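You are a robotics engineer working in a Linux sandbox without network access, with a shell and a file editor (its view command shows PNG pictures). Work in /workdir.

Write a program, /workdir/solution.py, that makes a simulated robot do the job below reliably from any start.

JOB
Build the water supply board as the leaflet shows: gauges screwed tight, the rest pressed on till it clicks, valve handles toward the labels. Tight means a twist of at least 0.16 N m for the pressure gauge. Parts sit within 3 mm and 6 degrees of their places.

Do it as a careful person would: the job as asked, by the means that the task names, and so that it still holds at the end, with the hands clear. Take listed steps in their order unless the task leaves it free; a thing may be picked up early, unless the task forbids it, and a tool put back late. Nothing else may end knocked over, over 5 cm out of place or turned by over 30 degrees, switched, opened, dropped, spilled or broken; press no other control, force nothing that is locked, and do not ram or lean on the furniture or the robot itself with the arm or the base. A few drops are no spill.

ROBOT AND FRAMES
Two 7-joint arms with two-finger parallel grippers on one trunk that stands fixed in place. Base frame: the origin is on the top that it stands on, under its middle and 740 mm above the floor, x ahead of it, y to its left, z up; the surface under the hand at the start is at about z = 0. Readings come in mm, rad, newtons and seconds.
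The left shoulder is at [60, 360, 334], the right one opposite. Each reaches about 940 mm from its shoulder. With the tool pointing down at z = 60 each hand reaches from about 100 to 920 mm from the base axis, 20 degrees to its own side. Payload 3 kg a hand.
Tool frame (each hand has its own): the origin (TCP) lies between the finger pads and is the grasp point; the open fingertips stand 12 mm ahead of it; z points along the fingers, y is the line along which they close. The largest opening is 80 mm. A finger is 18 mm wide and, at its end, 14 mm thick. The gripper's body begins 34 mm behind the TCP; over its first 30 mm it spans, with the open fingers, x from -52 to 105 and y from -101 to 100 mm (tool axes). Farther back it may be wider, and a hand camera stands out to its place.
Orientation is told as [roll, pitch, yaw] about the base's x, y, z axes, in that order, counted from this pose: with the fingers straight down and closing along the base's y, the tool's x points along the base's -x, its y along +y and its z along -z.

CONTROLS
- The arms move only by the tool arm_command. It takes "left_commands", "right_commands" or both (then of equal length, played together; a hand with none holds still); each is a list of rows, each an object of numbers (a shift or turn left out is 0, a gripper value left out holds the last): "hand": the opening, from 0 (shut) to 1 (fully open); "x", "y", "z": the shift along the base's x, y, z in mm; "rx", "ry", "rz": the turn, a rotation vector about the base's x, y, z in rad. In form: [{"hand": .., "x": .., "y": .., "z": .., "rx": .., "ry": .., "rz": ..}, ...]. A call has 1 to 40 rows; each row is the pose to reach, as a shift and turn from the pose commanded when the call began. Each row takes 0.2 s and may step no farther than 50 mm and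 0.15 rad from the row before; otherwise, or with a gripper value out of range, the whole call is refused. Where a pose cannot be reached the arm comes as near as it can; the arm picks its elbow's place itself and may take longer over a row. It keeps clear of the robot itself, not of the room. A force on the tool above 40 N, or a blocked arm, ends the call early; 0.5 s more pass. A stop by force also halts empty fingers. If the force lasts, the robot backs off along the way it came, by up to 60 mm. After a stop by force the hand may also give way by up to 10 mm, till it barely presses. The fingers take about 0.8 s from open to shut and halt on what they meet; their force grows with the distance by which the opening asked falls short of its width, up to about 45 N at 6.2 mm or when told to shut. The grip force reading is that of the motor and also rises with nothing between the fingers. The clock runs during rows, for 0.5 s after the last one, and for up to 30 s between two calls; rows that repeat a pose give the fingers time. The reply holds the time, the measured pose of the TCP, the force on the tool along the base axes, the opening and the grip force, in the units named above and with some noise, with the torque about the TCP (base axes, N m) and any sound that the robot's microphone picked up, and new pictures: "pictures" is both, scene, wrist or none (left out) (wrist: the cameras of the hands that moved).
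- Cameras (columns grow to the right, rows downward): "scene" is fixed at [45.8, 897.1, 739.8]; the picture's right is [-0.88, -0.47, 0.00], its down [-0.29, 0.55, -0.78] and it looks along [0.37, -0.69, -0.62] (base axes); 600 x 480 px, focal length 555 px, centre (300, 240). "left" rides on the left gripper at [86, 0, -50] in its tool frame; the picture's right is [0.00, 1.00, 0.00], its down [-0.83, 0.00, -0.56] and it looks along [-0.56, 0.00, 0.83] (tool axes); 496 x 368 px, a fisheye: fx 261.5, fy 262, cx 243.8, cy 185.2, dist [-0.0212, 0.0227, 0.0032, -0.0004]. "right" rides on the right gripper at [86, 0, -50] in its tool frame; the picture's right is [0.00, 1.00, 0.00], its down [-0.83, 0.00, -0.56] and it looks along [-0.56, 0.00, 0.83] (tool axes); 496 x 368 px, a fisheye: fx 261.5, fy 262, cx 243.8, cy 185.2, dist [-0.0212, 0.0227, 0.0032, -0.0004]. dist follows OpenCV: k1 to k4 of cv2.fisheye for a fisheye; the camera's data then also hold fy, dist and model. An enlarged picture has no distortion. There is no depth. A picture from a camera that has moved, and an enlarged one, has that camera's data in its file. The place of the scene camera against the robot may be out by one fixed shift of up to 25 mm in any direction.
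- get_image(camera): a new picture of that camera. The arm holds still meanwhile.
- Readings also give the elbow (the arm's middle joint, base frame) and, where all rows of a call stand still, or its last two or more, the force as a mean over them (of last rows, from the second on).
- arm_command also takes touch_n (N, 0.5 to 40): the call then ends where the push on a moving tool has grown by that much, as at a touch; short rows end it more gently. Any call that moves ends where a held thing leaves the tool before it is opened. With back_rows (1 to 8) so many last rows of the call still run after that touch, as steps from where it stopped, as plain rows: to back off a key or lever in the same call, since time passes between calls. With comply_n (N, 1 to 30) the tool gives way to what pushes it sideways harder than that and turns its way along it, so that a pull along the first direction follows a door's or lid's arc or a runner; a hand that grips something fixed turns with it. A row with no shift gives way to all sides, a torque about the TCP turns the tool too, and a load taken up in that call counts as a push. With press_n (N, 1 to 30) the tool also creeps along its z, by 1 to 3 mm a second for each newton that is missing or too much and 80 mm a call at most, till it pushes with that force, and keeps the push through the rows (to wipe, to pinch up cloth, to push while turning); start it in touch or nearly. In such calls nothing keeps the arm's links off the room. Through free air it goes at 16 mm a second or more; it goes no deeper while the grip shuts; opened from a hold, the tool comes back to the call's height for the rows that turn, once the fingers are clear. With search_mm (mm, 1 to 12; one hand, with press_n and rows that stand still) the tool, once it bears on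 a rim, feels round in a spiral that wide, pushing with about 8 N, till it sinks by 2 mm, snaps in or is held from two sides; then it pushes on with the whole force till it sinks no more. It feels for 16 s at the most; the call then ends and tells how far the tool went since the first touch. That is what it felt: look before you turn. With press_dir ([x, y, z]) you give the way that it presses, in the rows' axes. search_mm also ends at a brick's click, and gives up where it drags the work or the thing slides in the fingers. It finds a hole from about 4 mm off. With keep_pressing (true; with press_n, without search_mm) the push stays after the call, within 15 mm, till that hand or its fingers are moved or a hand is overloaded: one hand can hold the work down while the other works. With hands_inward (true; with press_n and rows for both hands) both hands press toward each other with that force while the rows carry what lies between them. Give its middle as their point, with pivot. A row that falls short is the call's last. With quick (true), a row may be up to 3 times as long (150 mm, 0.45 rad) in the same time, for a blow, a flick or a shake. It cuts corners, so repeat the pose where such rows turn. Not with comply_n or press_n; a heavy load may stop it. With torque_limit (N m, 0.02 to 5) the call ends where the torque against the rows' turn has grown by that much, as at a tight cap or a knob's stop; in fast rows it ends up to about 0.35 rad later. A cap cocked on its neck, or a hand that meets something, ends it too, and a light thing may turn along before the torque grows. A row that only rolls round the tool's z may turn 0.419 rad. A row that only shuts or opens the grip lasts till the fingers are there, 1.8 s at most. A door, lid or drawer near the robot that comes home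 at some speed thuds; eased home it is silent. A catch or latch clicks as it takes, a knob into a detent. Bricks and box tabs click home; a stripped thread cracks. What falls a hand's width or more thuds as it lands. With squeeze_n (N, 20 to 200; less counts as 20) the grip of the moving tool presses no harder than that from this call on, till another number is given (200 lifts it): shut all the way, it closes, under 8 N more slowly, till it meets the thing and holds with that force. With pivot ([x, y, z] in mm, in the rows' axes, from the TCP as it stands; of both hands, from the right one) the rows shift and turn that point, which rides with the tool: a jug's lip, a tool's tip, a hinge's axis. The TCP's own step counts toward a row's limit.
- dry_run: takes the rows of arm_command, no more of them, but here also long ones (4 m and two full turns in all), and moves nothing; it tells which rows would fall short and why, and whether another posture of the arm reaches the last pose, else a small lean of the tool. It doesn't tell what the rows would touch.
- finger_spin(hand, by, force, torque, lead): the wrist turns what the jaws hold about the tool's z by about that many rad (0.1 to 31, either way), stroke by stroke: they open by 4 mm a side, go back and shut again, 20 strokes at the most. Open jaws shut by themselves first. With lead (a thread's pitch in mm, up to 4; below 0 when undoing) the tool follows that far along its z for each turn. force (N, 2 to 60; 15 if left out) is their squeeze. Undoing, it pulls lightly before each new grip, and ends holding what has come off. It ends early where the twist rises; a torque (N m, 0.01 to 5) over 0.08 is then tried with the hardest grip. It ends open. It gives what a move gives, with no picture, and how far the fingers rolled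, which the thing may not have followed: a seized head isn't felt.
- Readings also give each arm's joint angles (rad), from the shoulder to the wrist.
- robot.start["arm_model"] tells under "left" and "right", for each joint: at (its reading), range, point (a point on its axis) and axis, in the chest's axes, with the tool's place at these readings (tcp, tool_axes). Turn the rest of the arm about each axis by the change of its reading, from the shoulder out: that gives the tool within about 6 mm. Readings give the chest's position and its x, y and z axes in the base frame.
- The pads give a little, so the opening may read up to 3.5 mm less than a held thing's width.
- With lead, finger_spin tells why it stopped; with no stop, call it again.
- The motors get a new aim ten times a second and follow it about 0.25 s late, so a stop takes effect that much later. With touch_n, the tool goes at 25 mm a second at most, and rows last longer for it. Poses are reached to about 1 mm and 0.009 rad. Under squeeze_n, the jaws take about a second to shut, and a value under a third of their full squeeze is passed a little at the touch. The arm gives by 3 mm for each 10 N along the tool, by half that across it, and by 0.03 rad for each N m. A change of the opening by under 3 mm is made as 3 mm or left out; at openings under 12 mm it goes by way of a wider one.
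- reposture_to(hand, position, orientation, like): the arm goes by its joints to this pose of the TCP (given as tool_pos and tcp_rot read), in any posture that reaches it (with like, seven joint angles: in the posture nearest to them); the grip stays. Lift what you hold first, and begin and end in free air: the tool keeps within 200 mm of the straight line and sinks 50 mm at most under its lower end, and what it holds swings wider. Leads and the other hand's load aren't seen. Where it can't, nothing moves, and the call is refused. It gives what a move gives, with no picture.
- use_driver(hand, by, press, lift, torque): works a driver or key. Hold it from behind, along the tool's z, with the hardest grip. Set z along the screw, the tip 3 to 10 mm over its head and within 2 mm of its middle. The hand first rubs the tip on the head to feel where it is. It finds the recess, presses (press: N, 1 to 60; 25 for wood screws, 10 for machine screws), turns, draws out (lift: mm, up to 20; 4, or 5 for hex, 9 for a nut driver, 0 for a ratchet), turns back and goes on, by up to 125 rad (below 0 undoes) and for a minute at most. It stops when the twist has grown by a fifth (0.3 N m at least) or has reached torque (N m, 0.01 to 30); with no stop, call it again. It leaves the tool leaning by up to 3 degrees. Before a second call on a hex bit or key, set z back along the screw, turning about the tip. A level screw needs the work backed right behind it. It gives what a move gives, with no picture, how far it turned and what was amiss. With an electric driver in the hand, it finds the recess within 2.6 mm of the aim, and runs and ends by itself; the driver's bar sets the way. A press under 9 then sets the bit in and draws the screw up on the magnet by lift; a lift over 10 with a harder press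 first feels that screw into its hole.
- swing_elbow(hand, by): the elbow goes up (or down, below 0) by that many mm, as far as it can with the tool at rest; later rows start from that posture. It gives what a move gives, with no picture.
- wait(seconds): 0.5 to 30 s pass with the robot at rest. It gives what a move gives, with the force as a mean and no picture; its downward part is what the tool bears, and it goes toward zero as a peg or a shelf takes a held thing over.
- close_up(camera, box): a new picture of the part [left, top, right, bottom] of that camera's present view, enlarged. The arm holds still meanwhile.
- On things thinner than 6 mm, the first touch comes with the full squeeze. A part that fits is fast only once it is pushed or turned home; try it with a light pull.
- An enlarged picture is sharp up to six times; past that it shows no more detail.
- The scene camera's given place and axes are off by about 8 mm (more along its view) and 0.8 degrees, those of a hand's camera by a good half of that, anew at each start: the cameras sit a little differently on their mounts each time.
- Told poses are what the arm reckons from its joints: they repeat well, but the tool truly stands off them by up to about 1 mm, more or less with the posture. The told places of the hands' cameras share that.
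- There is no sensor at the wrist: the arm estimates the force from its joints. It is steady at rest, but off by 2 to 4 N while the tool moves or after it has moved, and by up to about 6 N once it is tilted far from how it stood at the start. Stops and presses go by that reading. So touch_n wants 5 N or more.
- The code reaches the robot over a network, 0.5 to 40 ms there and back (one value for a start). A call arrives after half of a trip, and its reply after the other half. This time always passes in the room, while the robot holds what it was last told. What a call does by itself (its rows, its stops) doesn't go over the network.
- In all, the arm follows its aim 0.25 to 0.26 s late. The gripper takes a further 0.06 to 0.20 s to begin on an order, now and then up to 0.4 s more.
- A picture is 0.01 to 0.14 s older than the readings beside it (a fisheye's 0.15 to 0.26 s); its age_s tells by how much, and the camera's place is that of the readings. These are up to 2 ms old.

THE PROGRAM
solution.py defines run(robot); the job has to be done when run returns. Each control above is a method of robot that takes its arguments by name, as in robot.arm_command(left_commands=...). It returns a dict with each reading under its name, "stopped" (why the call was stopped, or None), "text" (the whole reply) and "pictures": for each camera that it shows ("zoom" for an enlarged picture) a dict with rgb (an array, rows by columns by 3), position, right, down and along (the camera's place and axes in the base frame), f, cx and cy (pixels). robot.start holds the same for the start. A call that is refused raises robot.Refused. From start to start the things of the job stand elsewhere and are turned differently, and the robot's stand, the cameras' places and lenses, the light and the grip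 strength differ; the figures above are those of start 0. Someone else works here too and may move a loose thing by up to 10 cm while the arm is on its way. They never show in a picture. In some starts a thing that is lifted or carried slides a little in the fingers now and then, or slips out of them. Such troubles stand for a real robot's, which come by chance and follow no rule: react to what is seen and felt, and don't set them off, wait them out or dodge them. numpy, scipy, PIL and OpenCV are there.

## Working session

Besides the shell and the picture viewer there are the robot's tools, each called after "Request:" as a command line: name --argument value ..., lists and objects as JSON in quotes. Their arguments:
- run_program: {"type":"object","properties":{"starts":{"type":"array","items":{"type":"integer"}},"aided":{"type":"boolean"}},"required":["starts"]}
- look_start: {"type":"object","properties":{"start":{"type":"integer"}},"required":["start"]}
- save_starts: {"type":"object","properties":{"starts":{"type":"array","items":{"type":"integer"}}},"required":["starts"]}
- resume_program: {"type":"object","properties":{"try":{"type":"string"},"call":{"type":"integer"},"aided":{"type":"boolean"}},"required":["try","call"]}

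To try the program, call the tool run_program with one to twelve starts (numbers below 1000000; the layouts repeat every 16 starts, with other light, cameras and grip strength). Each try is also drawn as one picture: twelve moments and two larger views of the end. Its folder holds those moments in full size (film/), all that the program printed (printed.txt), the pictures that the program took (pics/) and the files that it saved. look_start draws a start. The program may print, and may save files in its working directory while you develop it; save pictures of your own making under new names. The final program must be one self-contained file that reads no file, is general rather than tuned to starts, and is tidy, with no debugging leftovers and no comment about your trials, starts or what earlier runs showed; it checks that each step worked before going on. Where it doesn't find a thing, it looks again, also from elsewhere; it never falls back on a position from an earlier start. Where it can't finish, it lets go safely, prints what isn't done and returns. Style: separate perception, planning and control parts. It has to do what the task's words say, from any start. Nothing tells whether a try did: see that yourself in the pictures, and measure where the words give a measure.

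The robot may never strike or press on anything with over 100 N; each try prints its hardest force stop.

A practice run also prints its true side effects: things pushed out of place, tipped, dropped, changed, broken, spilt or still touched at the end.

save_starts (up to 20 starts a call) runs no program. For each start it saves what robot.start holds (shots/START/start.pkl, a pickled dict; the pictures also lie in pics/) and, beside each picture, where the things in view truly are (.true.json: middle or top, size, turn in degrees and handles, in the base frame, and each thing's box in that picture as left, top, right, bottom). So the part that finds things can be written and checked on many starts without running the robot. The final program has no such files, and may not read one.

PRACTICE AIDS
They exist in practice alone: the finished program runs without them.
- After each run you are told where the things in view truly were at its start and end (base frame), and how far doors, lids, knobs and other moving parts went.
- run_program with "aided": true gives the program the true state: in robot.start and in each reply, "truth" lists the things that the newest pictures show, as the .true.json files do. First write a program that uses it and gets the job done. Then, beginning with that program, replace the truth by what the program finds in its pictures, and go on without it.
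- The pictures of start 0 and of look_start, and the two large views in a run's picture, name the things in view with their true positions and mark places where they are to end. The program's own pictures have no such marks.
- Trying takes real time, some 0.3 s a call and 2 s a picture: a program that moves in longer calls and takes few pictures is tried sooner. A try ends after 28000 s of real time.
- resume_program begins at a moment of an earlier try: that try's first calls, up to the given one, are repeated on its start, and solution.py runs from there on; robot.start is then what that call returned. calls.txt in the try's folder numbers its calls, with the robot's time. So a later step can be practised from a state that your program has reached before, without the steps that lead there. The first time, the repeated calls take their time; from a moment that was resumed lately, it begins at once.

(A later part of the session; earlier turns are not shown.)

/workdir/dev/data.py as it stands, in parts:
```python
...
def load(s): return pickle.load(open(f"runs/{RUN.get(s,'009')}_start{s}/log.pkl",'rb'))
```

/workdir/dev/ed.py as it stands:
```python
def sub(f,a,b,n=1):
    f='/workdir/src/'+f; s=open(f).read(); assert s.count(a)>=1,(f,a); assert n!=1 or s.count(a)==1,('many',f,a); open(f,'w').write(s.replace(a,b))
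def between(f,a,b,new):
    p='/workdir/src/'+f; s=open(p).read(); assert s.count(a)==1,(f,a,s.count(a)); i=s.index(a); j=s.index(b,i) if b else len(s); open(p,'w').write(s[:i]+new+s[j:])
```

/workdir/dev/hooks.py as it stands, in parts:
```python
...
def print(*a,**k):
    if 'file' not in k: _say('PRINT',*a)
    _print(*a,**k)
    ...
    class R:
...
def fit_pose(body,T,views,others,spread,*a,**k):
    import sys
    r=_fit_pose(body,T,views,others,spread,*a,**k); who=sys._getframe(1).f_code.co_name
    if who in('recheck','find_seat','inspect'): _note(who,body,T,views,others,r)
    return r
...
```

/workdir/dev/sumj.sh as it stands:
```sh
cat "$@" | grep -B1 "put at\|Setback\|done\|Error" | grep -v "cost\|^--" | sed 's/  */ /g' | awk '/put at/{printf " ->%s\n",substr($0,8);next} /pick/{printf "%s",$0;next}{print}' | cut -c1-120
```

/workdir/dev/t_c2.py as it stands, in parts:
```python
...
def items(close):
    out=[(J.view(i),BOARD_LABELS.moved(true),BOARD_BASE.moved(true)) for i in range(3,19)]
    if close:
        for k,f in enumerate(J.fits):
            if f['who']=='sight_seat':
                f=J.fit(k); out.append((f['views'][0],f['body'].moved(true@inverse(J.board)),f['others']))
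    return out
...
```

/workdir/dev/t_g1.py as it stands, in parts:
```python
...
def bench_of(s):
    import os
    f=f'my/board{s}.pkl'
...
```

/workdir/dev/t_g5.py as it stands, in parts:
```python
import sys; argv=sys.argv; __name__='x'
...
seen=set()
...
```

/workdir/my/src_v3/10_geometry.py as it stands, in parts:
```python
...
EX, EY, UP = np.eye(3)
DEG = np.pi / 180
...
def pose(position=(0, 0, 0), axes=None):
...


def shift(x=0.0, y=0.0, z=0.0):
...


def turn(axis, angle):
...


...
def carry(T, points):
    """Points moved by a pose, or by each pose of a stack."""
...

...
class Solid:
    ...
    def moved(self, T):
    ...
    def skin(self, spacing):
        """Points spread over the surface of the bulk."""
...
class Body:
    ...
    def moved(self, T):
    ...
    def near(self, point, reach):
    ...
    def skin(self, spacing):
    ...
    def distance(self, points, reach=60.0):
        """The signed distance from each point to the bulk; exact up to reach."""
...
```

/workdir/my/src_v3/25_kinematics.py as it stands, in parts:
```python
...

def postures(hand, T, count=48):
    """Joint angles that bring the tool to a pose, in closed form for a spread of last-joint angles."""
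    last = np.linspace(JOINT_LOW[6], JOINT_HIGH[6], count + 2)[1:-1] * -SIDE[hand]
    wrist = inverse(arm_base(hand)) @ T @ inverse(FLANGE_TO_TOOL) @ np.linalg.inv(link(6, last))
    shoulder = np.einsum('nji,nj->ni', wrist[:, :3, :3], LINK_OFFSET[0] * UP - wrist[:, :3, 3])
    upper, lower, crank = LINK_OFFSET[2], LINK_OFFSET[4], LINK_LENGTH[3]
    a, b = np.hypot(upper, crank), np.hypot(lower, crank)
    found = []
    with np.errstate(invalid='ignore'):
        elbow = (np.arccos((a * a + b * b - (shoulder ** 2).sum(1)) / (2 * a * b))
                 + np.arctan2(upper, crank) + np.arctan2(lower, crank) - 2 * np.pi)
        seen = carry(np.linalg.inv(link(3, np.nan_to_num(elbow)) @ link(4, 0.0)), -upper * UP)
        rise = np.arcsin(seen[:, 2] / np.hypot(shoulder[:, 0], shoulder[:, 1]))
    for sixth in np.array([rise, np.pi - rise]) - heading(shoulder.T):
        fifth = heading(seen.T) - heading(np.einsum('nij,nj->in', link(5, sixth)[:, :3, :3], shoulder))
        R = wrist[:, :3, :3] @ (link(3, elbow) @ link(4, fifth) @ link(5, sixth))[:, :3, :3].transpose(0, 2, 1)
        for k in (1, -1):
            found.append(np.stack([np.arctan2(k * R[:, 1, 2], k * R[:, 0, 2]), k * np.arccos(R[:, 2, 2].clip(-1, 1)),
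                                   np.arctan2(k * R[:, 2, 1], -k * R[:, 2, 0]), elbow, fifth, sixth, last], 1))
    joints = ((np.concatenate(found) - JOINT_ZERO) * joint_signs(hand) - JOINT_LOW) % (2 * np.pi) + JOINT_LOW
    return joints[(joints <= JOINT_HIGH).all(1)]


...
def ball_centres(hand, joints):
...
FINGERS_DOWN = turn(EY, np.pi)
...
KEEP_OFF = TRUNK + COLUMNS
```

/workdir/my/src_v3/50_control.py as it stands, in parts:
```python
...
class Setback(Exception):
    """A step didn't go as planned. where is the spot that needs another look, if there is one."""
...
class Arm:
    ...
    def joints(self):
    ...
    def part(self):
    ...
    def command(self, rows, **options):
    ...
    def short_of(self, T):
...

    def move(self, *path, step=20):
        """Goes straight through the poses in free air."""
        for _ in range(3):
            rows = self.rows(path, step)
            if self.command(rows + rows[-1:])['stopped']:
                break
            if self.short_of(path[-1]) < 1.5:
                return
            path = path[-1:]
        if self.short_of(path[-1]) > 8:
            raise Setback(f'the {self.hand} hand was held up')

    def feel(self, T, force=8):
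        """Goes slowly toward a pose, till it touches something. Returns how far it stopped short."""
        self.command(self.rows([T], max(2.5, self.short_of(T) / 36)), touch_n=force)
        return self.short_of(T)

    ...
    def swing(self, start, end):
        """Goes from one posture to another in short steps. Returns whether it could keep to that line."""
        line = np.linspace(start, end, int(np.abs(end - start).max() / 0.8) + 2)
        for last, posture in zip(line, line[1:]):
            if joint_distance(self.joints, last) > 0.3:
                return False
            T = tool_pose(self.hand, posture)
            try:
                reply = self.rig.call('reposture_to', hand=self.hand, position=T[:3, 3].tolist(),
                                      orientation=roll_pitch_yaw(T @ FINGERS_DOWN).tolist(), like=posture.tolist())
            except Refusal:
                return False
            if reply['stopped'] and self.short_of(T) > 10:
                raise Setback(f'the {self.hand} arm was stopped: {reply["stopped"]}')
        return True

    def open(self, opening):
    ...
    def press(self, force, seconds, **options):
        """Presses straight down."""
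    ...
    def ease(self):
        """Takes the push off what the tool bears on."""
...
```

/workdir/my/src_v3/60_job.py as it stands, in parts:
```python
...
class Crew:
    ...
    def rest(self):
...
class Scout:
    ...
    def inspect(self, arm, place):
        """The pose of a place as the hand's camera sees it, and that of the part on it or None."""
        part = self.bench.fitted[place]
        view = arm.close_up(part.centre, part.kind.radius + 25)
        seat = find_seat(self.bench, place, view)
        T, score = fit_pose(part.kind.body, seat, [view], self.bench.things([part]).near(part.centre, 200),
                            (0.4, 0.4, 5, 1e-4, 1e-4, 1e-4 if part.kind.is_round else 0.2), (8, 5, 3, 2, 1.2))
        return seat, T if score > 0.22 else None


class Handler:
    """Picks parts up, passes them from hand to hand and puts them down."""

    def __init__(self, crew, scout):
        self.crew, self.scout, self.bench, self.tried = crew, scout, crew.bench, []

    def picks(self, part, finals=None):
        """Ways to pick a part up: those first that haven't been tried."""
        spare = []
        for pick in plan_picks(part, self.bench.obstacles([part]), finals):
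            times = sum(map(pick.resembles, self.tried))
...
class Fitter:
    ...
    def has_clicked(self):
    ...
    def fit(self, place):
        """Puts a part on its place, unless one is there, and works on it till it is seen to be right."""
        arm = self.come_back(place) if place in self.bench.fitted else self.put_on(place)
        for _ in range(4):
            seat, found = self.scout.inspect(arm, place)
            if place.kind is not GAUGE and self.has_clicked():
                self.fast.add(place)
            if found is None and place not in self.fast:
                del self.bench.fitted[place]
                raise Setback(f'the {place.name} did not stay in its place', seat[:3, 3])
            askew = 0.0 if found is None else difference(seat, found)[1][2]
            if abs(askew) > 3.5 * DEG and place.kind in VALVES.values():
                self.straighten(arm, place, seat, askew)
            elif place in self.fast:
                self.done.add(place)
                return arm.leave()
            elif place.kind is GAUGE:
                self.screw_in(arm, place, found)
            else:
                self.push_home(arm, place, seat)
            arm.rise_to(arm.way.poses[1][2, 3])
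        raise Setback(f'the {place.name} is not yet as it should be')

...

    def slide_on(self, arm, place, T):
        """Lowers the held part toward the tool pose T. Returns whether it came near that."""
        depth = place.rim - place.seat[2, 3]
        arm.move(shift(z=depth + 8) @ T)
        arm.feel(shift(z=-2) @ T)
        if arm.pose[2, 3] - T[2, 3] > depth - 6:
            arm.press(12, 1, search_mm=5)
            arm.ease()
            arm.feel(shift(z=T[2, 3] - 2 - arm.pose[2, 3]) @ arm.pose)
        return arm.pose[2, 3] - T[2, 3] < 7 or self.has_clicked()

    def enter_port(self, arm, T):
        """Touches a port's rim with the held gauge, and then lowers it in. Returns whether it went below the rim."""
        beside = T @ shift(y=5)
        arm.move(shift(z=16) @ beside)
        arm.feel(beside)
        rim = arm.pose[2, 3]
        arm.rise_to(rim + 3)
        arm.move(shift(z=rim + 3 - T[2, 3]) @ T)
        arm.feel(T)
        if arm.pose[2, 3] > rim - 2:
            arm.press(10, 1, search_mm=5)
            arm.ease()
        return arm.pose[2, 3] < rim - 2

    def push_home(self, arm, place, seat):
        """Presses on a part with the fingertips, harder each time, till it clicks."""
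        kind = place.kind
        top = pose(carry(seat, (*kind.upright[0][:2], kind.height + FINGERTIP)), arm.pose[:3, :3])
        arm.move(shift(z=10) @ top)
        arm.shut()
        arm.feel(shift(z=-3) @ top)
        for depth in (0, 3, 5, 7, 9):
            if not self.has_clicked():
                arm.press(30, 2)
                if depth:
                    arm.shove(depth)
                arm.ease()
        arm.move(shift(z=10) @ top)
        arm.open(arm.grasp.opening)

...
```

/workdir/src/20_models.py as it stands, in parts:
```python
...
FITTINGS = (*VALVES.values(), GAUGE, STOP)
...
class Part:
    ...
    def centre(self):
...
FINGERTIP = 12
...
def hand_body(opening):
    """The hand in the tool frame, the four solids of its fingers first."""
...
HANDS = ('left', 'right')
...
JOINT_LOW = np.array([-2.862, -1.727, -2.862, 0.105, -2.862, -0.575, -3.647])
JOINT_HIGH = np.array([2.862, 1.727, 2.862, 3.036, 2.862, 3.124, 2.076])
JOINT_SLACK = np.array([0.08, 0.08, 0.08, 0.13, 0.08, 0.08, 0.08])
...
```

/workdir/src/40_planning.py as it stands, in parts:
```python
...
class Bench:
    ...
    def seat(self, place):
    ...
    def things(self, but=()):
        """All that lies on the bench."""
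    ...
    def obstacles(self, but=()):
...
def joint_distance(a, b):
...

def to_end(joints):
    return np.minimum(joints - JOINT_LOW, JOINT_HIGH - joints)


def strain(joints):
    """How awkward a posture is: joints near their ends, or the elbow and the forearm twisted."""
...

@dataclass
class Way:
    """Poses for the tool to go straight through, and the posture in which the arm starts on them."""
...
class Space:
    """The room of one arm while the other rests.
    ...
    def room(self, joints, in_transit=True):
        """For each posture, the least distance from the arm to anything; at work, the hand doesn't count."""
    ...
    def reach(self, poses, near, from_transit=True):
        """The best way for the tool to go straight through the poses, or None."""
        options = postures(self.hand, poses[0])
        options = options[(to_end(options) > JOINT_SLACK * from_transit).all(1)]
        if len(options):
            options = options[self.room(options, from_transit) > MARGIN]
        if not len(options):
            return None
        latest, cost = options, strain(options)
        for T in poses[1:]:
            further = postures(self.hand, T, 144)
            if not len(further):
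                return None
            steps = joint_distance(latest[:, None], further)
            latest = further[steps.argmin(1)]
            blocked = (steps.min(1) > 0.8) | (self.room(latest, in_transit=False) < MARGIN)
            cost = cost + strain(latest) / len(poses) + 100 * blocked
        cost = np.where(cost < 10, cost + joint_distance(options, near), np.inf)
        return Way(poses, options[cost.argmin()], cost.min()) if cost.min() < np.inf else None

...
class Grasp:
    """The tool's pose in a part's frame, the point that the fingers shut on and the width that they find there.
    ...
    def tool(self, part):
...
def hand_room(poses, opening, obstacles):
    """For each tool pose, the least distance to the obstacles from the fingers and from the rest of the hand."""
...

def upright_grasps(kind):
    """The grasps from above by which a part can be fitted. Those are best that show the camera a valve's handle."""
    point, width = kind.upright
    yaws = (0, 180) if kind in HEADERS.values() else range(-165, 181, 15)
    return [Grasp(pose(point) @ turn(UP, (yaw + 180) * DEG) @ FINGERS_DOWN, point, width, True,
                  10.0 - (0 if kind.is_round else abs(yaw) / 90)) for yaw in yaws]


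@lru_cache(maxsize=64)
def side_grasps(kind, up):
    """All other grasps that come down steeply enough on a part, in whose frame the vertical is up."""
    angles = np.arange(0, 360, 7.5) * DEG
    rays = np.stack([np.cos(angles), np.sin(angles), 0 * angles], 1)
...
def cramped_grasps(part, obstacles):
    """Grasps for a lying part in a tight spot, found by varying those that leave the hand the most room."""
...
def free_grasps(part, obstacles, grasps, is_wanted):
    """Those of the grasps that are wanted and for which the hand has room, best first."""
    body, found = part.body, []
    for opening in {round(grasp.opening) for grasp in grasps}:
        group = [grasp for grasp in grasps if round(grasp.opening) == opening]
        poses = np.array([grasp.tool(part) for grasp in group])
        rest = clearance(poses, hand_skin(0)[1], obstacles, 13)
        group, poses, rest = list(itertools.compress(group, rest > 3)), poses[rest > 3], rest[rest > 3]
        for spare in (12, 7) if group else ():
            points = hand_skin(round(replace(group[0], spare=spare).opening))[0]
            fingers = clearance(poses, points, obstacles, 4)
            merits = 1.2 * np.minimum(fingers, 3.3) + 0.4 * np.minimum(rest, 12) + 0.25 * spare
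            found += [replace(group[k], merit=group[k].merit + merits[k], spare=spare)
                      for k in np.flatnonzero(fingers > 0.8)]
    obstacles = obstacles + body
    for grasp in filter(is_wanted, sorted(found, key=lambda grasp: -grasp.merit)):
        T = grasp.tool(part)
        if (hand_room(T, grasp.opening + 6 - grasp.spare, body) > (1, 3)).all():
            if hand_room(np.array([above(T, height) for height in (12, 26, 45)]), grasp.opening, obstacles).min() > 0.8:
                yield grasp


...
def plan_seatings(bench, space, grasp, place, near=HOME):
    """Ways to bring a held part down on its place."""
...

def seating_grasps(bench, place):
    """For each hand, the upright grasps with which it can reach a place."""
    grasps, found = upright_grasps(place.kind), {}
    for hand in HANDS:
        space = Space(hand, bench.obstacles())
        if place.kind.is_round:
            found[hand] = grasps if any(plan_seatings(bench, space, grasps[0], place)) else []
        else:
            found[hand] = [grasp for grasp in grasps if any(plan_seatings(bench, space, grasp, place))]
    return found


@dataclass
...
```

```bash
cd /workdir; export OMP_NUM_THREADS=1 OPENBLAS_NUM_THREADS=1; python - <<'E'
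exec(open('/workdir/dev/ed.py').read())
between('40_planning.py',"def upright_grasps(kind):","@lru_cache(maxsize=64)",'''def upright_grasps(kind):
    """The grasps from above by which a part can be fitted.

    Those are best that show the camera a valve's handle. On a header the hand may lean, to give the arm room.
    """
    point, width = kind.upright
    yaws, leans = (range(-165, 181, 15), [0]) if kind in FITTINGS else ((0, 180), (0, 20, -20))
    return [Grasp(pose(point) @ turn(EY, lean * DEG) @ turn(UP, (yaw + 180) * DEG) @ FINGERS_DOWN, point, width, True,
                  10.0 - abs(lean) / 7 - (0 if kind.is_round else abs(yaw) / 90)) for yaw in yaws for lean in leans]


''')
between('40_planning.py',"        options = postures(self.hand, poses[0])\n","        if len(options):","        options = postures(self.hand, poses[0])\n")
sub('25_kinematics.py',"return joints[(joints <= JOINT_HIGH).all(1)]","return joints[(to_end(joints) > JOINT_SLACK).all(1)]")
sub('25_kinematics.py',"def postures(hand","""def to_end(joints):
    return np.minimum(joints - JOINT_LOW, JOINT_HIGH - joints)


def postures(hand""")
sub('40_planning.py',"""def to_end(joints):
    return np.minimum(joints - JOINT_LOW, JOINT_HIGH - joints)


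""","")
sub('60_job.py',"top = pose(carry(seat, (*kind.upright[0][:2], kind.height + FINGERTIP)), arm.pose[:3, :3])","top = pose(carry(seat, (*kind.upright[0][:2], kind.height)), arm.pose[:3, :3]) @ shift(z=-FINGERTIP)")
E
cat dev/t_g2.py; timeout 200 python dev/t_g5.py 0 1 2 5 8 15 & timeout 200 python dev/t_g2.py 9,511,-6; wait
```

```text
import sys; argv=sys.argv; __name__='x'
exec(open('/workdir/dev/t_g1.py').read())
from collections import Counter
def why(space,T,opening,obs):
    for k,P in enumerate((T,above(T))):
        o=postures(space.hand,P,144)
        if not len(o): return f'ik{k}'
        if space.room(o,False).max()<MARGIN: return f'room{k}'
    if not space.reach([above(T),T],HOME,False): return 'cost'
    return 'ok' if plan_way_down(space,T,opening,obs) else 'entry'
def diag(s,xy,skews=((0,),(-20,20),(-35,35))):
    bench=bench_of(s); part=min(bench.loose,key=lambda p:np.linalg.norm(p.centre[:2]-xy)); obs=bench.obstacles([part])
    U=upright_grasps(part.kind); print(s,part.kind.name,xy,'axis',part.pose[:3,2].round(2),'near',sorted(int(np.linalg.norm(p.centre-part.centre)) for p in bench.loose)[1:3])
    for k,sk in enumerate(candidate_grasps(part,(obs+KEEP_OFF).near(part.centre,330))):
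        G=list(free_grasps(part,(obs+KEEP_OFF).near(part.centre,330),sk,bool)); S=[g for g in G[:200] if g.upright or taking_grasps(U,g)]
        print("   ",k,'free',len(G),'serve',len(S),end=' ')
        for h in HANDS:
            sp=Space(h,obs); print(h[0],dict(Counter(why(sp.carrying(part.kind,g),g.tool(part),g.opening,obs+KEEP_OFF) for g in (S or G)[:25])),end=' ')
        print(flush=True)
        if S: break
if len(argv)>1:
    for a in argv[1:]: s,x,y=map(int,a.split(',')); diag(s,(x,y))
9 end stop (511, -6) axis [-0.3   0.95 -0.  ] near [107, 210]
    0 free 0 serve 0 l {} r {} 
    1 free 0 serve 0 l {} r {} 
    2 free 0 serve 0 l {} r {} 
    3 free 0 serve 0 l {} r {} 
0 [330.  -5.] 6/6 5/5 24/24 24/24 24/24 24/24 24/24 24/24 24/24 24/24 24/24 24/22
1 [ 330. -104.] 6/6 5/5 24/24 24/24 24/24 24/24 24/24 24/24 24/24 24/24 24/0 24/0
2 [ 280. -155.] 6/6 5/3 24/24 24/0 24/0 24/24 24/24 24/24 24/21 24/13 14/0 -165,-150,-135,-120,165,-180/0
5 [330.  95.] 6/6 5/5 24/24 24/24 24/24 24/24 0/24 24/24 24/24 21/24 24/24 24/24
8 [330.  45.] 6/6 5/5 24/24 24/24 24/24 24/24 0/24 24/24 24/24 24/24 24/24 24/24
15 [330. -55.] 6/6 5/4 24/24 24/24 24/24 24/24 24/24 24/24 24/24 24/24 24/24 24/0
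```

```bash
cd /workdir; export OMP_NUM_THREADS=1 OPENBLAS_NUM_THREADS=1; cat dev/sv.py dev/data.py | head -50; ls shots runs | tr '\n' ' '; python - <<'E'
import json,glob
for s in range(16):
    for f in glob.glob(f'shots/{s}/pics/*scene*.true.json'):
        D=json.load(open(f)); D=D if isinstance(D,list) else D.get('things',D)
        for t in D:
            if 'leaflet' in t['name']: print(s,{k:v for k,v in t.items() if k not in('name','box')})
E
```

```text
def load_survey(s):
    f=sorted(glob.glob(f'/workdir/runs/0*_start{s}/log.pkl'))
    for g in f[::-1]:
        D=pickle.load(open(g,'rb'))
        if isinstance(D,dict) and 'tiles' in D: break
    else: return None
    B=D['board']; cal={h:Calibration(*D['cal'][h]) for h in D['cal']}
    bench=Bench(B); L=D['log']
    def V(i):
        v=View(L[i]['pic'],tool_of(L[i]),cal[L[i]['cam']],cover_of(L[i]['state'])+TRUNK+bench.furniture()); v.index=i; return v
    wide=[V(i) for i in D['wide']]; tiles=[]
    for c,idx in D['tiles']:
        t=Tile(c,105,bench.furniture()+TRUNK)
        for i in idx: t.add(V(i))
        tiles.append(t)
    return bench,wide,tiles,L
def truth_of(L):
    seen={}
    for e in L:
        for t in e['truth'] or []:
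            if t['name'] in KINDS and not any(n==t['name'] and np.linalg.norm(np.array(c)-t['centre'])<6 for n,c in seen): seen[(t['name'],tuple(t['centre']))]=t
    return list(seen.values())
def compare(found,L):
    T=truth_of(L); errs=[]
    for p in found:
        d=[np.linalg.norm(p.centre-t['centre']) if KINDS[t['name']] is p.kind else 1e3 for t in T]
        if T and min(d)<15: t=T.pop(int(np.argmin(d))); errs.append(f"{p.kind.name[0]}{p.kind.name.split()[-1][0]}{min(d):.0f}/{abs(tilt_of(p.pose)-t["tilt"]):.0f}({p.certainty*100:.0f})")
        else: print('   extra',p.kind.name,p.centre.round(),round(tilt_of(p.pose)),round(p.certainty,2),getattr(p,'dbg',''))
    for t in T: print('   missed',t['name'],t['centre'],t['tilt'])
    print('  ',' '.join(errs))
import pickle,glob,numpy as np
RUN={0:'008',5:'008',14:'010',15:'010'}
def load(s): return pickle.load(open(f"runs/{RUN.get(s,'009')}_start{s}/log.pkl",'rb'))
runs: 002_start7 003_start7 004_start7 005_start7 006_start7 007_start7 008_start0 008_start5 009_start1 009_start10 009_start11 009_start12 009_start13 009_start2 009_start3 009_start4 009_start6 009_start7 009_start8 009_start9 010_start14 010_start15 011_start7 012_start7 013_start7 014_start7 015_start7 016_start7 017_start7 018_start7 019_start7 020_start7 021_start7 022_start7 023_start0 024_start1 024_start2 024_start3 024_start4 024_start5 024_start6 024_start7 024_start8 025_start10 025_start11 025_start12 025_start13 025_start14 025_start15 025_start6 025_start9 026_start4 027_start4 028_start4 029_start1 029_start3 029_start5  shots: 0 1 10 11 12 13 14 15 2 3 4 5 6 7 8 9 0 {'centre': [639.0, -4.0, 193.0], 'size': [420.0, 193.0, 265.0], 'yaw': -91.0, 'tilt': 0, 'foot_top_z': [60.0, 325.0]}
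0 {'centre': [991.0, -225.0, 233.0], 'size': [420.0, 193.0, 265.0], 'yaw': 90.0, 'tilt': 0, 'foot_top_z': [100.0, 365.0]}
1 {'centre': [635.0, -93.0, 193.0], 'size': [420.0, 193.0, 265.0], 'yaw': -91.0, 'tilt': 0, 'foot_top_z': [60.0, 325.0]}
2 {'centre': [589.0, -155.0, 193.0], 'size': [420.0, 193.0, 265.0], 'yaw': -90.0, 'tilt': 0, 'foot_top_z': [60.0, 325.0]}
3 {'centre': [639.0, -105.0, 193.0], 'size': [420.0, 193.0, 265.0], 'yaw': -90.0, 'tilt': 0, 'foot_top_z': [60.0, 325.0]}
4 {'centre': [637.0, -92.0, 193.0], 'size': [420.0, 193.0, 265.0], 'yaw': -92.0, 'tilt': 0, 'foot_top_z': [60.0, 325.0]}
5 {'centre': [644.0, 103.0, 193.0], 'size': [420.0, 193.0, 265.0], 'yaw': -90.0, 'tilt': 0, 'foot_top_z': [60.0, 325.0]}
6 {'centre': [639.0, -105.0, 193.0], 'size': [420.0, 193.0, 265.0], 'yaw': -90.0, 'tilt': 0, 'foot_top_z': [60.0, 325.0]}
6 {'centre': [991.0, -325.0, 233.0], 'size': [420.0, 193.0, 265.0], 'yaw': 90.0, 'tilt': 0, 'foot_top_z': [100.0, 365.0]}
7 {'centre': [639.0, -5.0, 193.0], 'size': [420.0, 193.0, 265.0], 'yaw': -90.0, 'tilt': 0, 'foot_top_z': [60.0, 325.0]}
7 {'centre': [991.0, -225.0, 233.0], 'size': [420.0, 193.0, 265.0], 'yaw': 90.0, 'tilt': 0, 'foot_top_z': [100.0, 365.0]}
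8 {'centre': [639.0, 45.0, 193.0], 'size': [420.0, 193.0, 265.0], 'yaw': -90.0, 'tilt': 0, 'foot_top_z': [60.0, 325.0]}
9 {'centre': [639.0, -105.0, 193.0], 'size': [420.0, 193.0, 265.0], 'yaw': -90.0, 'tilt': 0, 'foot_top_z': [60.0, 325.0]}
9 {'centre': [991.0, -325.0, 233.0], 'size': [420.0, 193.0, 265.0], 'yaw': 90.0, 'tilt': 0, 'foot_top_z': [100.0, 365.0]}
10 {'centre': [591.0, -166.0, 193.0], 'size': [420.0, 193.0, 265.0], 'yaw': -91.0, 'tilt': 0, 'foot_top_z': [60.0, 325.0]}
11 {'centre': [639.0, -5.0, 193.0], 'size': [420.0, 193.0, 265.0], 'yaw': -90.0, 'tilt': 0, 'foot_top_z': [60.0, 325.0]}
12 {'centre': [639.0, 95.0, 193.0], 'size': [420.0, 193.0, 265.0], 'yaw': -90.0, 'tilt': 0, 'foot_top_z': [60.0, 325.0]}
14 {'centre': [639.0, -105.0, 193.0], 'size': [420.0, 193.0, 265.0], 'yaw': -90.0, 'tilt': 0, 'foot_top_z': [60.0, 325.0]}
14 {'centre': [991.0, -325.0, 233.0], 'size': [420.0, 193.0, 265.0], 'yaw': 90.0, 'tilt': 0, 'foot_top_z': [100.0, 365.0]}
15 {'centre': [639.0, -55.0, 193.0], 'size': [420.0, 193.0, 265.0], 'yaw': -90.0, 'tilt': 0, 'foot_top_z': [60.0, 325.0]}
```

```bash
cd /workdir; export OMP_NUM_THREADS=1 OPENBLAS_NUM_THREADS=1; cat > /tmp/a.py <<'E'
import sys; argv=sys.argv; __name__='x'
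exec(open('/workdir/dev/t_g1.py').read()); np.set_printoptions(precision=1)
for s,xy in ((9,(511,-6)),(2,(454,5)),(2,(454,-50)),(14,(518,62)),(11,(523,202)),(8,(517,216))):
  bench=bench_of(s); part=min(bench.loose,key=lambda p:np.linalg.norm(p.centre[:2]-xy)); obs=(bench.obstacles([part])+KEEP_OFF).near(part.centre,330)
  G=list(cramped_grasps(part,obs)); R=np.array([hand_room(g.tool(part),g.opening,obs) for g in G]); R2=np.array([hand_room(g.tool(part),replace(g,spare=7).opening,obs) for g in G])
  print(s,part.centre,part.pose[:3,2])
  for k in np.argsort(-np.minimum(R2[:,0]+2,R[:,1]))[:17:8]:
    g=G[k]; T=g.tool(part); H=hand_body(g.opening).moved(T)
    print('  ',g.width,R[k],R2[k],'skew',round(g.skew/DEG),'z',T[:3,2],'x',T[:3,0],'tcp',T[:3,3],[round(float(obs.distance(x.skin(8)).min()),1) for x in H.solids])
E
python /tmp/a.py
```

```text
9 [510.8  -5.7  11.9] [-0.3  1.  -0. ]
   31 [4.  2.5] [4.  2.5] skew -25 z [ 0.4 -0.  -0.9] x [-0.9  0.1 -0.4] tcp [504.6  -4.8  17.9] [4.0, 18.6, 4.0, 21.1, 2.7, 5.8, 2.9, 3.2, 7.0]
   31 [-1.6 -0. ] [-0.6 -0. ] skew 7 z [ 0.7  0.3 -0.6] x [0.6 0.3 0.8] tcp [510.4  -5.8  18.6] [-1.6, 6.4, 4.6, 14.8, 0.5, 5.7, -6.6, 25.1, 53.9]
   24 [ -3.3 -12. ] [ -1.6 -12. ] skew 27 z [ 0.5 -0.5 -0.6] x [ 0.5 -0.5  0.8] tcp [511.4 -11.7  19.7] [5.6, 16.1, -11.3, -9.8, -22.6, -21.3, 0.1, 22.6, 45.9]
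2 [454.1   5.1  13.1] [-0.3 -0.9 -0.1]
   31 [1.4 6.2] [2.4 6.2] skew 23 z [ 0.3  0.1 -0.9] x [-0.9 -0.  -0.3] tcp [448.9   3.5  21.7] [1.5, 12.3, 2.1, 17.7, 25.6, 18.7, 6.7, 6.1, 17.1]
   31 [2.7 3.7] [3.  3.7] skew 17 z [ 0.6  0.1 -0.8] x [ 0.8 -0.1  0.6] tcp [450.8   3.9  22.9] [2.7, 15.6, 3.4, 8.0, 20.4, 14.5, 3.7, 4.9, 37.6]
   24 [ 1.  -0.6] [ 1.  -0.6] skew -28 z [ 0.5  0.5 -0.7] x [0.5 0.5 0.7] tcp [447.   -1.2  15.8] [1.0, 5.3, 1.0, 3.6, -14.7, -8.6, -7.8, 30.2, 54.5]
2 [454.1   5.1  13.1] [-0.3 -0.9 -0.1]
   31 [1.4 6.2] [2.4 6.2] skew 23 z [ 0.3  0.1 -0.9] x [-0.9 -0.  -0.3] tcp [448.9   3.5  21.7] [1.5, 12.3, 2.1, 17.7, 25.6, 18.7, 6.7, 6.1, 17.1]
   31 [2.7 3.7] [3.  3.7] skew 17 z [ 0.6  0.1 -0.8] x [ 0.8 -0.1  0.6] tcp [450.8   3.9  22.9] [2.7, 15.6, 3.4, 8.0, 20.4, 14.5, 3.7, 4.9, 37.6]
   24 [ 1.  -0.6] [ 1.  -0.6] skew -28 z [ 0.5  0.5 -0.7] x [0.5 0.5 0.7] tcp [447.   -1.2  15.8] [1.0, 5.3, 1.0, 3.6, -14.7, -8.6, -7.8, 30.2, 54.5]
14 [518.2  62.4  11.9] [ 0.1  1.  -0. ]
   31 [6.1 4.9] [6.1 4.9] skew 4 z [ 0.7 -0.  -0.7] x [ 0.7 -0.   0.7] tcp [515.6  62.6  20.7] [6.1, 19.0, 6.1, 17.0, 14.9, 16.4, 2.8, 4.9, 37.3]
   31 [-0.1 -0. ] [-0.1 -0. ] skew -11 z [ 0.5 -0.2 -0.8] x [-0.8  0.3 -0.6] tcp [514.1  63.8  14.6] [-1.2, 3.6, -0.1, 14.7, 9.3, 12.5, 5.2, -8.5, 7.3]
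   24 [-19.9 -15.9] [-17.6 -15.9] skew 27 z [ 0.3 -0.7 -0.6] x [-0.2  0.6 -0.8] tcp [515.6  58.2  20.3] [-18.5, -24.2, 6.1, 16.4, -17.3, -22.0, 10.2, -19.6, -4.7]
11 [522.7 201.7  11.9] [-0. -1.  0.]
   31 [-1.8 -0. ] [-0.3 -0. ] skew -23 z [ 0.6 -0.3 -0.8] x [ 0.7 -0.3  0.7] tcp [516.3 204.6  18.9] [4.2, -9.2, 2.9, 16.1, -11.3, -2.7, 4.4, -0.1, 29.9]
   24 [-1.1 -0.2] [-2.2 -0.2] skew 28 z [ 0.2 -0.4 -0.9] x [-0.4  0.8 -0.5] tcp [521.3 213.7  15.9] [-7.5, 3.2, 1.3, 9.3, 3.6, 2.3, -3.5, -7.9, -0.9]
   31 [-4.6 -0.5] [-1.  -0.5] skew -17 z [ 0.6 -0.2 -0.8] x [ 0.7 -0.3  0.6] tcp [522.  201.9  18.7] [3.9, -4.6, 1.5, 13.5, -10.6, -6.5, 5.9, -8.5, 22.6]
8 [517.1 215.9  11.9] [-0.3 -0.9 -0. ]
   31 [2.  3.8] [2.4 3.8] skew 10 z [ 0.7 -0.1 -0.7] x [ 0.7 -0.1  0.7] tcp [515.3 216.1  21.3] [6.0, 18.7, 2.0, 11.3, 1.0, 15.6, 2.0, 4.5, 36.5]
   31 [-0.4 -0.1] [-0.4 -0.1] skew 19 z [ 0.4 -0.  -0.9] x [-0.9  0.  -0.4] tcp [512.3 215.9  14.5] [-0.4, 13.4, -0.4, 16.5, 4.6, 11.4, -3.0, -3.3, -0.1]
   24 [ -4.4 -14.8] [ -2.6 -14.8] skew -27 z [ 0.5  0.5 -0.7] x [-0.5 -0.5 -0.8] tcp [511.3 210.8  14.1] [-1.0, 10.1, -10.5, -8.6, -23.1, -15.9, 16.8, -19.5, -8.5]
```

```bash
cd /workdir; export OMP_NUM_THREADS=1 OPENBLAS_NUM_THREADS=1; python - <<'E'
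exec(open('/workdir/dev/ed.py').read())
sub('40_planning.py',"list(itertools.compress(group, rest > 3)), poses[rest > 3], rest[rest > 3]","list(itertools.compress(group, rest > 2)), poses[rest > 2], rest[rest > 2]")
between('40_planning.py',"def seating_grasps(","@dataclass\nclass Pick",'''def seating_grasps(bench, place):
    """For each hand, the upright grasps with which it reaches a place most at ease."""
    grasps, found = upright_grasps(place.kind), {}
    for hand in HANDS:
        space = Space(hand, bench.obstacles())
        costs = np.array([min((way.cost for way in plan_seatings(bench, space, grasp, place)), default=np.inf)
                          for grasp in (grasps[:1] if place.kind.is_round else grasps)])
        found[hand] = list(itertools.compress(grasps, itertools.cycle(costs < costs.min() + 1.6)))
    return found


''')
between('50_control.py',"    def move(self, *path","    def feel(",'''    def move(self, *path, step=20):
        """Goes straight through the poses in free air. A jolt as it lifts off something doesn't end that."""
        for _ in range(4):
            start, rows = self.pose, self.rows(path, step)
            stopped = self.command(rows + rows[-1:])['stopped']
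            if stopped and rows[0]['z'] > 1 and self.short_of(start) < 4:
                continue
            if stopped or self.short_of(path[-1]) < 1.5:
                break
            path = path[-1:]
        if self.short_of(path[-1]) > 8:
            raise Setback(f'the {self.hand} hand was held up')

''')
sub('50_control.py',"            if joint_distance(self.joints, last) > 0.3:\n","            if np.ptp(ball_centres(self.hand, np.array([self.joints, last])), axis=0).max() > 55:\n")
between('60_job.py',"    def slide_on(","    def enter_port(",'''    def slide_on(self, arm, place, T):
        """Lowers the held part toward the tool pose T. Returns whether it went well past the rim."""
        rim = T[2, 3] + place.rim - place.seat[2, 3]
        arm.move(shift(z=rim + 8 - T[2, 3]) @ T)
        arm.feel(shift(z=-2) @ T)
        if arm.pose[2, 3] > rim - 7:
            arm.press(12, 1, search_mm=5)
            arm.ease()
        return arm.pose[2, 3] < rim - 7 or self.has_clicked()

''')
between('60_job.py',"        T, score = fit_pose(part.kind.body, seat, [view]","\n\nclass Handler",'''        others = self.bench.things([part]).near(part.centre, 200)
        spread = (0.4, 0.4, 5, 1e-4, 1e-4, 1e-4 if part.kind.is_round else 0.2)
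        T, score = max((fit_pose(part.kind.body, shift(z=height) @ seat, [view], others, spread, (8, 5, 3, 2, 1.2))
                        for height in (0, 10)), key=lambda fit: fit[1])
        return seat, T if score > 0.22 else None
''')
sub('60_job.py',"self.push_home(arm, place, seat)","self.push_home(arm, place, found)")
sub('60_job.py',"def push_home(self, arm, place, seat):\n        \"\"\"Presses on a part with the fingertips","def push_home(self, arm, place, T):\n        \"\"\"Presses on the part at this pose with the fingertips")
sub('60_job.py',"top = pose(carry(seat, (*kind","top = pose(carry(T, (*kind")
E
sed -i 's/if who in(.recheck.,.find_seat.,.inspect.): _note(who,/who="inspect" if who=="<genexpr>" and sys._getframe(2).f_code.co_name=="inspect" else who\n    if who in("recheck","find_seat","inspect"): _note(who,/' dev/hooks.py
timeout 560 python dev/t_j1.py 2 10 9 0 1 3 4 5 > my/ga.txt & timeout 560 python dev/t_j1.py 14 15 6 7 8 11 12 13 > my/gb.txt; wait; bash dev/sumj.sh my/ga.txt my/gb.txt
```

```text
 pick end stop [454 5] l side w31+12 at[10, 3, 16] tilt36 m4.5 SKEW -> [630. 355. 12.]
 pick blue header [ 263 -597] r UP w16+12 at[0, -12, 49] tilt0 m21.8 -> [ 405. -576. 32.]
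Setback: the red header could not be gripped.
Setback: the red header could not be gripped.
 pick blue header [ 405 -576] r UP w16+12 at[0, -12, 49] tilt0 m21.8 -> [ 495. -620. 32.]
 pick blue header [ 495 -620] r UP w16+12 at[0, -12, 49] tilt0 m21.8 -> [ 450. -665. 32.]
 pick blue header [ 450 -665] r UP w16+12 at[0, -12, 49] tilt0 m21.8 -> [ 450. -576. 32.]
 pick blue header [ 450 -576] r UP w16+12 at[0, -12, 49] tilt0 m21.8 -> [ 540. -576. 32.]
 pick blue header [ 540 -576] r UP w16+12 at[0, -12, 49] tilt0 m21.8 -> [ 450. -665. 32.]
Setback: no blue header could be gripped.
 pick blue header [ 450 -665] r UP w16+12 at[0, -12, 49] tilt0 m19.8 -> [ 450. -576. 32.]
 pick blue header [ 450 -576] r UP w16+12 at[0, -12, 49] tilt0 m21.8 -> [ 540. -576. 32.]
 pick blue header [ 540 -576] r UP w16+12 at[0, -12, 49] tilt0 m19.8 -> [ 450. -665. 32.]
 pick blue header [ 450 -665] r UP w16+12 at[0, -12, 49] tilt0 m21.8 -> [ 360. -665. 32.]
 pick blue header [ 360 -665] r UP w16+12 at[0, -12, 49] tilt0 m21.8 -> [ 270. -665. 32.]
Setback: no blue header could be gripped.
start 2 done 0 t 58
 pick blue header [ 243 -566] r side w16+12 at[0, -12, 50] tilt0 m11.3 e[-170, 0, 45] -> [ 404. -577. 32.]
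 pick blue header [ 404 -577] r UP w16+12 at[0, -12, 49] tilt0 m21.8 -> [ 358. -621. 32.]
 pick blue header [ 358 -621] r UP w16+12 at[0, -12, 49] tilt0 m21.8 -> [ 313. -621. 32.]
 pick blue header [ 313 -621] r UP w16+12 at[0, -12, 49] tilt0 m21.8 -> [ 403. -621. 32.]
 pick blue header [ 403 -621] r UP w16+12 at[0, -12, 49] tilt0 m21.8 -> [ 358. -665. 32.]
Setback: no blue header could be gripped.
 pick blue header [ 358 -665] r UP w16+12 at[0, -12, 49] tilt0 m21.8 -> [ 268. -665. 32.]
 pick blue header [ 268 -665] r UP w16+12 at[0, -12, 49] tilt0 m21.8 -> [ 403. -665. 32.]
 pick blue header [ 403 -665] r UP w16+12 at[0, -12, 49] tilt0 m21.8 -> [ 493. -666. 32.]
 pick blue header [ 493 -666] r UP w16+12 at[0, -12, 49] tilt0 m21.8 -> [ 403. -665. 32.]
 pick blue header [ 403 -665] r UP w16+12 at[0, -12, 49] tilt0 m19.8 -> [ 493. -666. 32.]
Setback: no blue header could be gripped.
start 10 done 6 t 56
 pick end stop [511 -6] l side w31+12 at[6, -6, 16] tilt21 m4.6 SKEW -> [635. 406. 12.]
 pick blue header [ 454 -487] r UP w16+12 at[0, -12, 49] tilt0 m21.8 -> [ 500. -569. 31.]
 pick blue header [ 500 -569] r UP w16+12 at[0, -12, 49] tilt0 m21.8 -> [ 455. -569. 31.]
 pick blue header [ 455 -569] r UP w16+12 at[0, -12, 49] tilt0 m21.8 -> [ 500. -525. 31.]
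 pick blue header [ 500 -525] r UP w16+12 at[0, -12, 49] tilt0 m21.8 -> [ 545. -569. 31.]
 pick blue header [ 545 -569] r UP w16+12 at[0, -12, 49] tilt0 m21.8 -> [ 590. -525. 31.]
Setback: no blue header could be gripped.
 pick blue header [ 590 -525] r UP w16+12 at[0, -12, 49] tilt0 m21.8 -> [ 455. -525. 31.]
 pick blue header [ 455 -525] r UP w16+12 at[0, -12, 49] tilt0 m21.8 -> [ 410. -569. 31.]
 pick blue header [ 410 -569] r UP w16+12 at[0, -12, 49] tilt0 m21.8 -> [ 455. -525. 31.]
 pick blue header [ 455 -525] r UP w16+12 at[0, -12, 49] tilt0 m19.8 -> [ 410. -569. 31.]
 pick blue header [ 410 -569] r UP w16+12 at[0, -12, 49] tilt0 m21.8 -> [ 455. -525. 31.]
Setback: no blue header could be gripped.
 pick red valve [148 230] r side w24+12 at[1, 3, 55] tilt4 m9.8 e[90, 0, 65] -> [ 320. -614. 14.]
start 9 done 6 t 56
 pick end stop [523 184] r side w31+12 at[6, -1, 16] tilt45 m3.2 SKEW -> [ 409. -515. 13.]
 pick gauge [475 3] l side w48+12 at[0, -3, 42] tilt15 m3.1 -> [636. 505. 23.]
 pick gauge [604 272] l side w48+12 at[-1, 2, 30] tilt30 m9.8 -> [636. 505. 23.]
start 0 done 12 t 27
 pick blue header [ 306 -446] l side w16+12 at[1, -12, 49] tilt15 m10.5 e[64, 64, 65]Setback: there was no room to put t
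Setback: there was no room to put the blue header down.
Setback: there was no room to put the blue header down.
Setback: there was no room to put the blue header down.
Setback: there was no room to put the blue header down.
Setback: there was no room to put the blue header down.
Setback: there was no room to put the blue header down.
Setback: there was no room to put the blue header down.
Setback: there was no room to put the blue header down.
Setback: there was no room to put the blue header down.
Setback: there was no room to put the blue header down.
Setback: there was no room to put the blue header down.
Setback: there was no room to put the blue header down.
Setback: there was no room to put the blue header down.
Setback: there was no room to put the blue header down.
Setback: there was no room to put the blue header down.
start 1 done 1 t 44
 pick gauge [481 30] l UP w48+12 at[0, 0, 35] tilt0 m20.9 -> [678. 317. 22.]
 pick blue header [ 307 -532] r UP w16+12 at[0, -12, 49] tilt0 m21.8 -> [ 411. -615. 32.]
 pick blue header [ 411 -615] r UP w16+12 at[0, -12, 49] tilt0 m21.8 -> [ 321. -615. 32.]
 pick blue header [ 321 -615] r UP w16+12 at[0, -12, 49] tilt0 m21.8 -> [ 456. -615. 32.]
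 pick blue header [ 456 -615] r UP w16+12 at[0, -12, 49] tilt0 m21.8 -> [ 546. -614. 32.]
 pick blue header [ 546 -614] r UP w16+12 at[0, -12, 49] tilt0 m21.8 -> [ 456. -615. 32.]
Setback: no blue header could be gripped.
 pick blue header [ 456 -615] r UP w16+12 at[0, -12, 49] tilt0 m19.8 -> [ 546. -614. 32.]
 pick blue header [ 546 -614] r UP w16+12 at[0, -12, 49] tilt0 m21.8 -> [ 546. -526. 32.]
 pick blue header [ 546 -526] r UP w16+12 at[0, -12, 49] tilt0 m21.8 -> [ 456. -482. 32.]
 pick blue header [ 456 -482] r UP w16+12 at[0, -12, 49] tilt0 m21.8 -> [ 411. -571. 32.]
 pick blue header [ 411 -571] r UP w16+12 at[0, -12, 49] tilt0 m21.8 -> [ 456. -526. 32.]
Setback: no blue header could be gripped.
start 3 done 6 t 38
 pick blue header [ 261 -561] r side w16+12 at[1, -12, 49] tilt15 m10.5 -> [ 408. -483. 31.]
 pick blue header [ 408 -483] r UP w16+12 at[0, -12, 49] tilt0 m21.8 -> [ 453. -571. 31.]
 pick blue header [ 453 -571] r UP w16+12 at[0, -12, 49] tilt0 m21.8 -> [ 498. -527. 31.]
 pick blue header [ 498 -527] r UP w16+12 at[0, -12, 49] tilt0 m21.8 -> [ 543. -572. 31.]
 pick blue header [ 543 -572] r UP w16+12 at[0, -12, 49] tilt0 m21.8 -> [ 498. -616. 31.]
Setback: no blue header could be gripped.
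 pick blue header [ 498 -616] r UP w16+12 at[0, -12, 49] tilt0 m21.8 -> [ 498. -527. 31.]
 pick blue header [ 498 -527] r UP w16+12 at[0, -12, 49] tilt0 m19.8 -> [ 543. -572. 31.]
 pick blue header [ 543 -572] r UP w16+12 at[0, -12, 49] tilt0 m21.8 -> [ 588. -528. 31.]
 pick blue header [ 588 -528] r UP w16+12 at[0, -12, 49] tilt0 m21.8 -> [ 453. -527. 31.]
 pick blue header [ 453 -527] r UP w16+12 at[0, -12, 49] tilt0 m21.8 -> [ 408. -571. 31.]
Setback: no blue header could be gripped.
start 4 done 6 t 65
 pick end stop [655 360] l side w24+12 at[7, 0, 17] tilt22 m5.0 e[0, 90, 65] -> [635. 516. 12.]
 pick gauge [151 526] l side w48+12 at[2, 0, 30] tilt30 m9.8 e[90, 0, 65] -> [ 410. -238. 22.]
start 5 done 12 t 44
 pick end stop [518 62] l side w31+12 at[8, -3, 16] tilt42 m7.2 SKEW -> [636. 316. 12.]
 pick red header [ 456 -359] r side w16+12 at[0, -12, 50] tilt0 m11.3 e[-90, 0, 65] -> [ 409. -615. 32.]
 pick blue header [ 457 -471] r UP w16+12 at[0, -12, 49] tilt0 m21.8 -> [ 454. -571. 32.]
 pick blue header [ 454 -571] r UP w16+12 at[0, -12, 49] tilt0 m21.8 -> [ 499. -526. 32.]
 pick blue header [ 499 -526] r UP w16+12 at[0, -12, 49] tilt0 m21.8 -> [ 544. -571. 32.]
 pick blue header [ 544 -571] r UP w16+12 at[0, -12, 49] tilt0 m21.8 -> [ 589. -527. 32.]
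 pick blue header [ 589 -527] r UP w16+12 at[0, -12, 49] tilt0 m21.8 -> [ 454. -526. 32.]
Setback: no blue header could be gripped.
 pick blue header [ 454 -526] r UP w16+12 at[0, -12, 49] tilt0 m21.8 -> [ 409. -570. 32.]
 pick blue header [ 409 -570] r UP w16+12 at[0, -12, 49] tilt0 m21.8 -> [ 454. -526. 32.]
 pick blue header [ 454 -526] r UP w16+12 at[0, -12, 49] tilt0 m19.8 -> [ 409. -570. 32.]
 pick blue header [ 409 -570] r UP w16+12 at[0, -12, 49] tilt0 m21.8 -> [ 454. -526. 32.]
 pick blue header [ 454 -526] r side w16+12 at[0, -12, 50] tilt0 m11.3 -> [ 409. -570. 32.]
Setback: no blue header could be gripped.
start 14 done 6 t 62
 pick blue header [ 317 -479] r side w16+12 at[1, -12, 49] tilt15 m10.5 e[0, 90, 65] -> [ 409. -477. 32.]
 pick blue valve [517 529] l side w24+12 at[1, -3, 14] tilt4 m11.0 -> [141. 12. 15.]
start 15 done 12 t 65
 pick blue header [ 222 -528] r UP w16+12 at[0, -12, 49] tilt0 m21.8 e[0, 0, 40] -> [ 410. -615. 32.]
 pick blue header [ 410 -615] r UP w16+12 at[0, -12, 49] tilt0 m21.8 -> [ 320. -615. 32.]
 pick blue header [ 320 -615] r UP w16+12 at[0, -12, 49] tilt0 m21.8 -> [ 455. -615. 32.]
 pick blue header [ 455 -615] r UP w16+12 at[0, -12, 49] tilt0 m21.8 -> [ 545. -615. 32.]
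 pick blue header [ 545 -615] r UP w16+12 at[0, -12, 49] tilt0 m21.8 -> [ 455. -615. 32.]
Setback: no blue header could be gripped.
 pick blue header [ 455 -615] r UP w16+12 at[0, -12, 49] tilt0 m19.8 -> [ 545. -615. 32.]
 pick blue header [ 545 -615] r UP w16+12 at[0, -12, 49] tilt0 m21.8 -> [ 545. -526. 32.]
 pick blue header [ 545 -526] r UP w16+12 at[0, -12, 49] tilt0 m21.8 -> [ 455. -482. 32.]
 pick blue header [ 455 -482] r UP w16+12 at[0, -12, 49] tilt0 m21.8 -> [ 410. -571. 32.]
 pick blue header [ 410 -571] r UP w16+12 at[0, -12, 49] tilt0 m21.8 -> [ 455. -526. 32.]
Setback: no blue header could be gripped.
start 6 done 6 t 34
 pick end stop [466 187] l side w31+12 at[10, 0, 16] tilt2 m2.0 SKEW -> [636. 416. 13.]
 pick red valve [147 242] r side w12+12 at[2, -9, 79] tilt19 m3.6 e[90, 0, 65] -> [ 455. -382. 16.]
 pick red valve [560 251] l side w12+12 at[2, 9, 79] tilt19 m3.5 e[0, 90, 65] -> [636. 416. 16.]
 pick blue valve [468 121] l side w12+12 at[1, 11, 78] tilt27 m6.5 SKEW -> [636. 416. 16.]
start 7 done 12 t 55
 pick red valve [475 107] l side w24+12 at[0, 3, 5] tilt5 m10.2 -> [635. 511. 15.]
 pick end stop [517 216] r side w31+12 at[10, 2, 16] tilt42 m6.1 SKEW -> [ 455. -465. 13.]
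 pick end stop [118 170] r side w31+7 at[7, 1, 16] tilt8 m4.6 -> [ 455. -332. 13.]
 pick gauge [464 -8] r side w48+12 at[0, -2, 39] tilt15 m7.9 -> [ 455. -332. 22.]
start 8 done 12 t 48
 pick gauge [480 -9] r UP w48+12 at[0, 0, 35] tilt0 m21.0 -> [ 677. -428. 22.]
 pick gauge [457 161] l UP w48+12 at[0, 0, 35] tilt0 m21.8 -> [681. 415. 22.]
 pick end stop [523 202] r side w31+12 at[6, 8, 16] tilt43 m4.3 SKEW e[0, 90, 65] -> [ 453. -382. 12.]
start 11 done 12 t 32
 pick blue valve [464 96] l side w12+12 at[0, 3, 77] tilt2 m9.8 -> [682. 604. 15.]
 pick gauge [ 82 507] l side w48+12 at[-5, -1, 32] tilt45 m7.7 e[64, 64, 65] -> [ 408. -238. 21.]
start 12 done 12 t 36
 pick gauge [485 -9] r side w48+12 at[3, 0, 25] tilt30 m8.2 -> [ 500. -526. 23.]
 pick blue header [ 199 -505] r side w16+12 at[0, -13, 49] tilt15 m10.5 e[-120, -120, 45] -> [ 365. -482. 32.]
 pick blue header [ 365 -482] r UP w16+12 at[0, -12, 49] tilt0 m21.8 -> [ 275. -615. 32.]
 pick blue header [ 275 -615] r UP w16+12 at[0, -12, 49] tilt0 m21.8 -> [ 365. -482. 32.]
 pick blue header [ 365 -482] r UP w16+12 at[0, -12, 49] tilt0 m21.8 -> [ 275. -615. 32.]
 pick blue header [ 275 -615] r UP w16+12 at[0, -12, 49] tilt0 m19.8 -> [ 365. -482. 32.]
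Setback: no blue header could be gripped.
 pick blue header [ 365 -482] r UP w16+12 at[0, -12, 49] tilt0 m21.8 -> [ 275. -615. 32.]
 pick blue header [ 275 -615] r side w16+12 at[0, -12, 50] tilt0 m11.3 -> [ 365. -482. 32.]
 pick blue header [ 365 -482] r UP w16+12 at[0, -12, 49] tilt0 m19.8 -> [ 275. -615. 32.]
 pick blue header [ 275 -615] r side w16+12 at[0, -12, 50] tilt0 m11.3 -> [ 365. -482. 32.]
 pick blue header [ 365 -482] r UP w16+12 at[0, -12, 49] tilt0 m21.8 -> [ 275. -615. 32.]
Setback: no blue header could be gripped.
start 13 done 6 t 46
```

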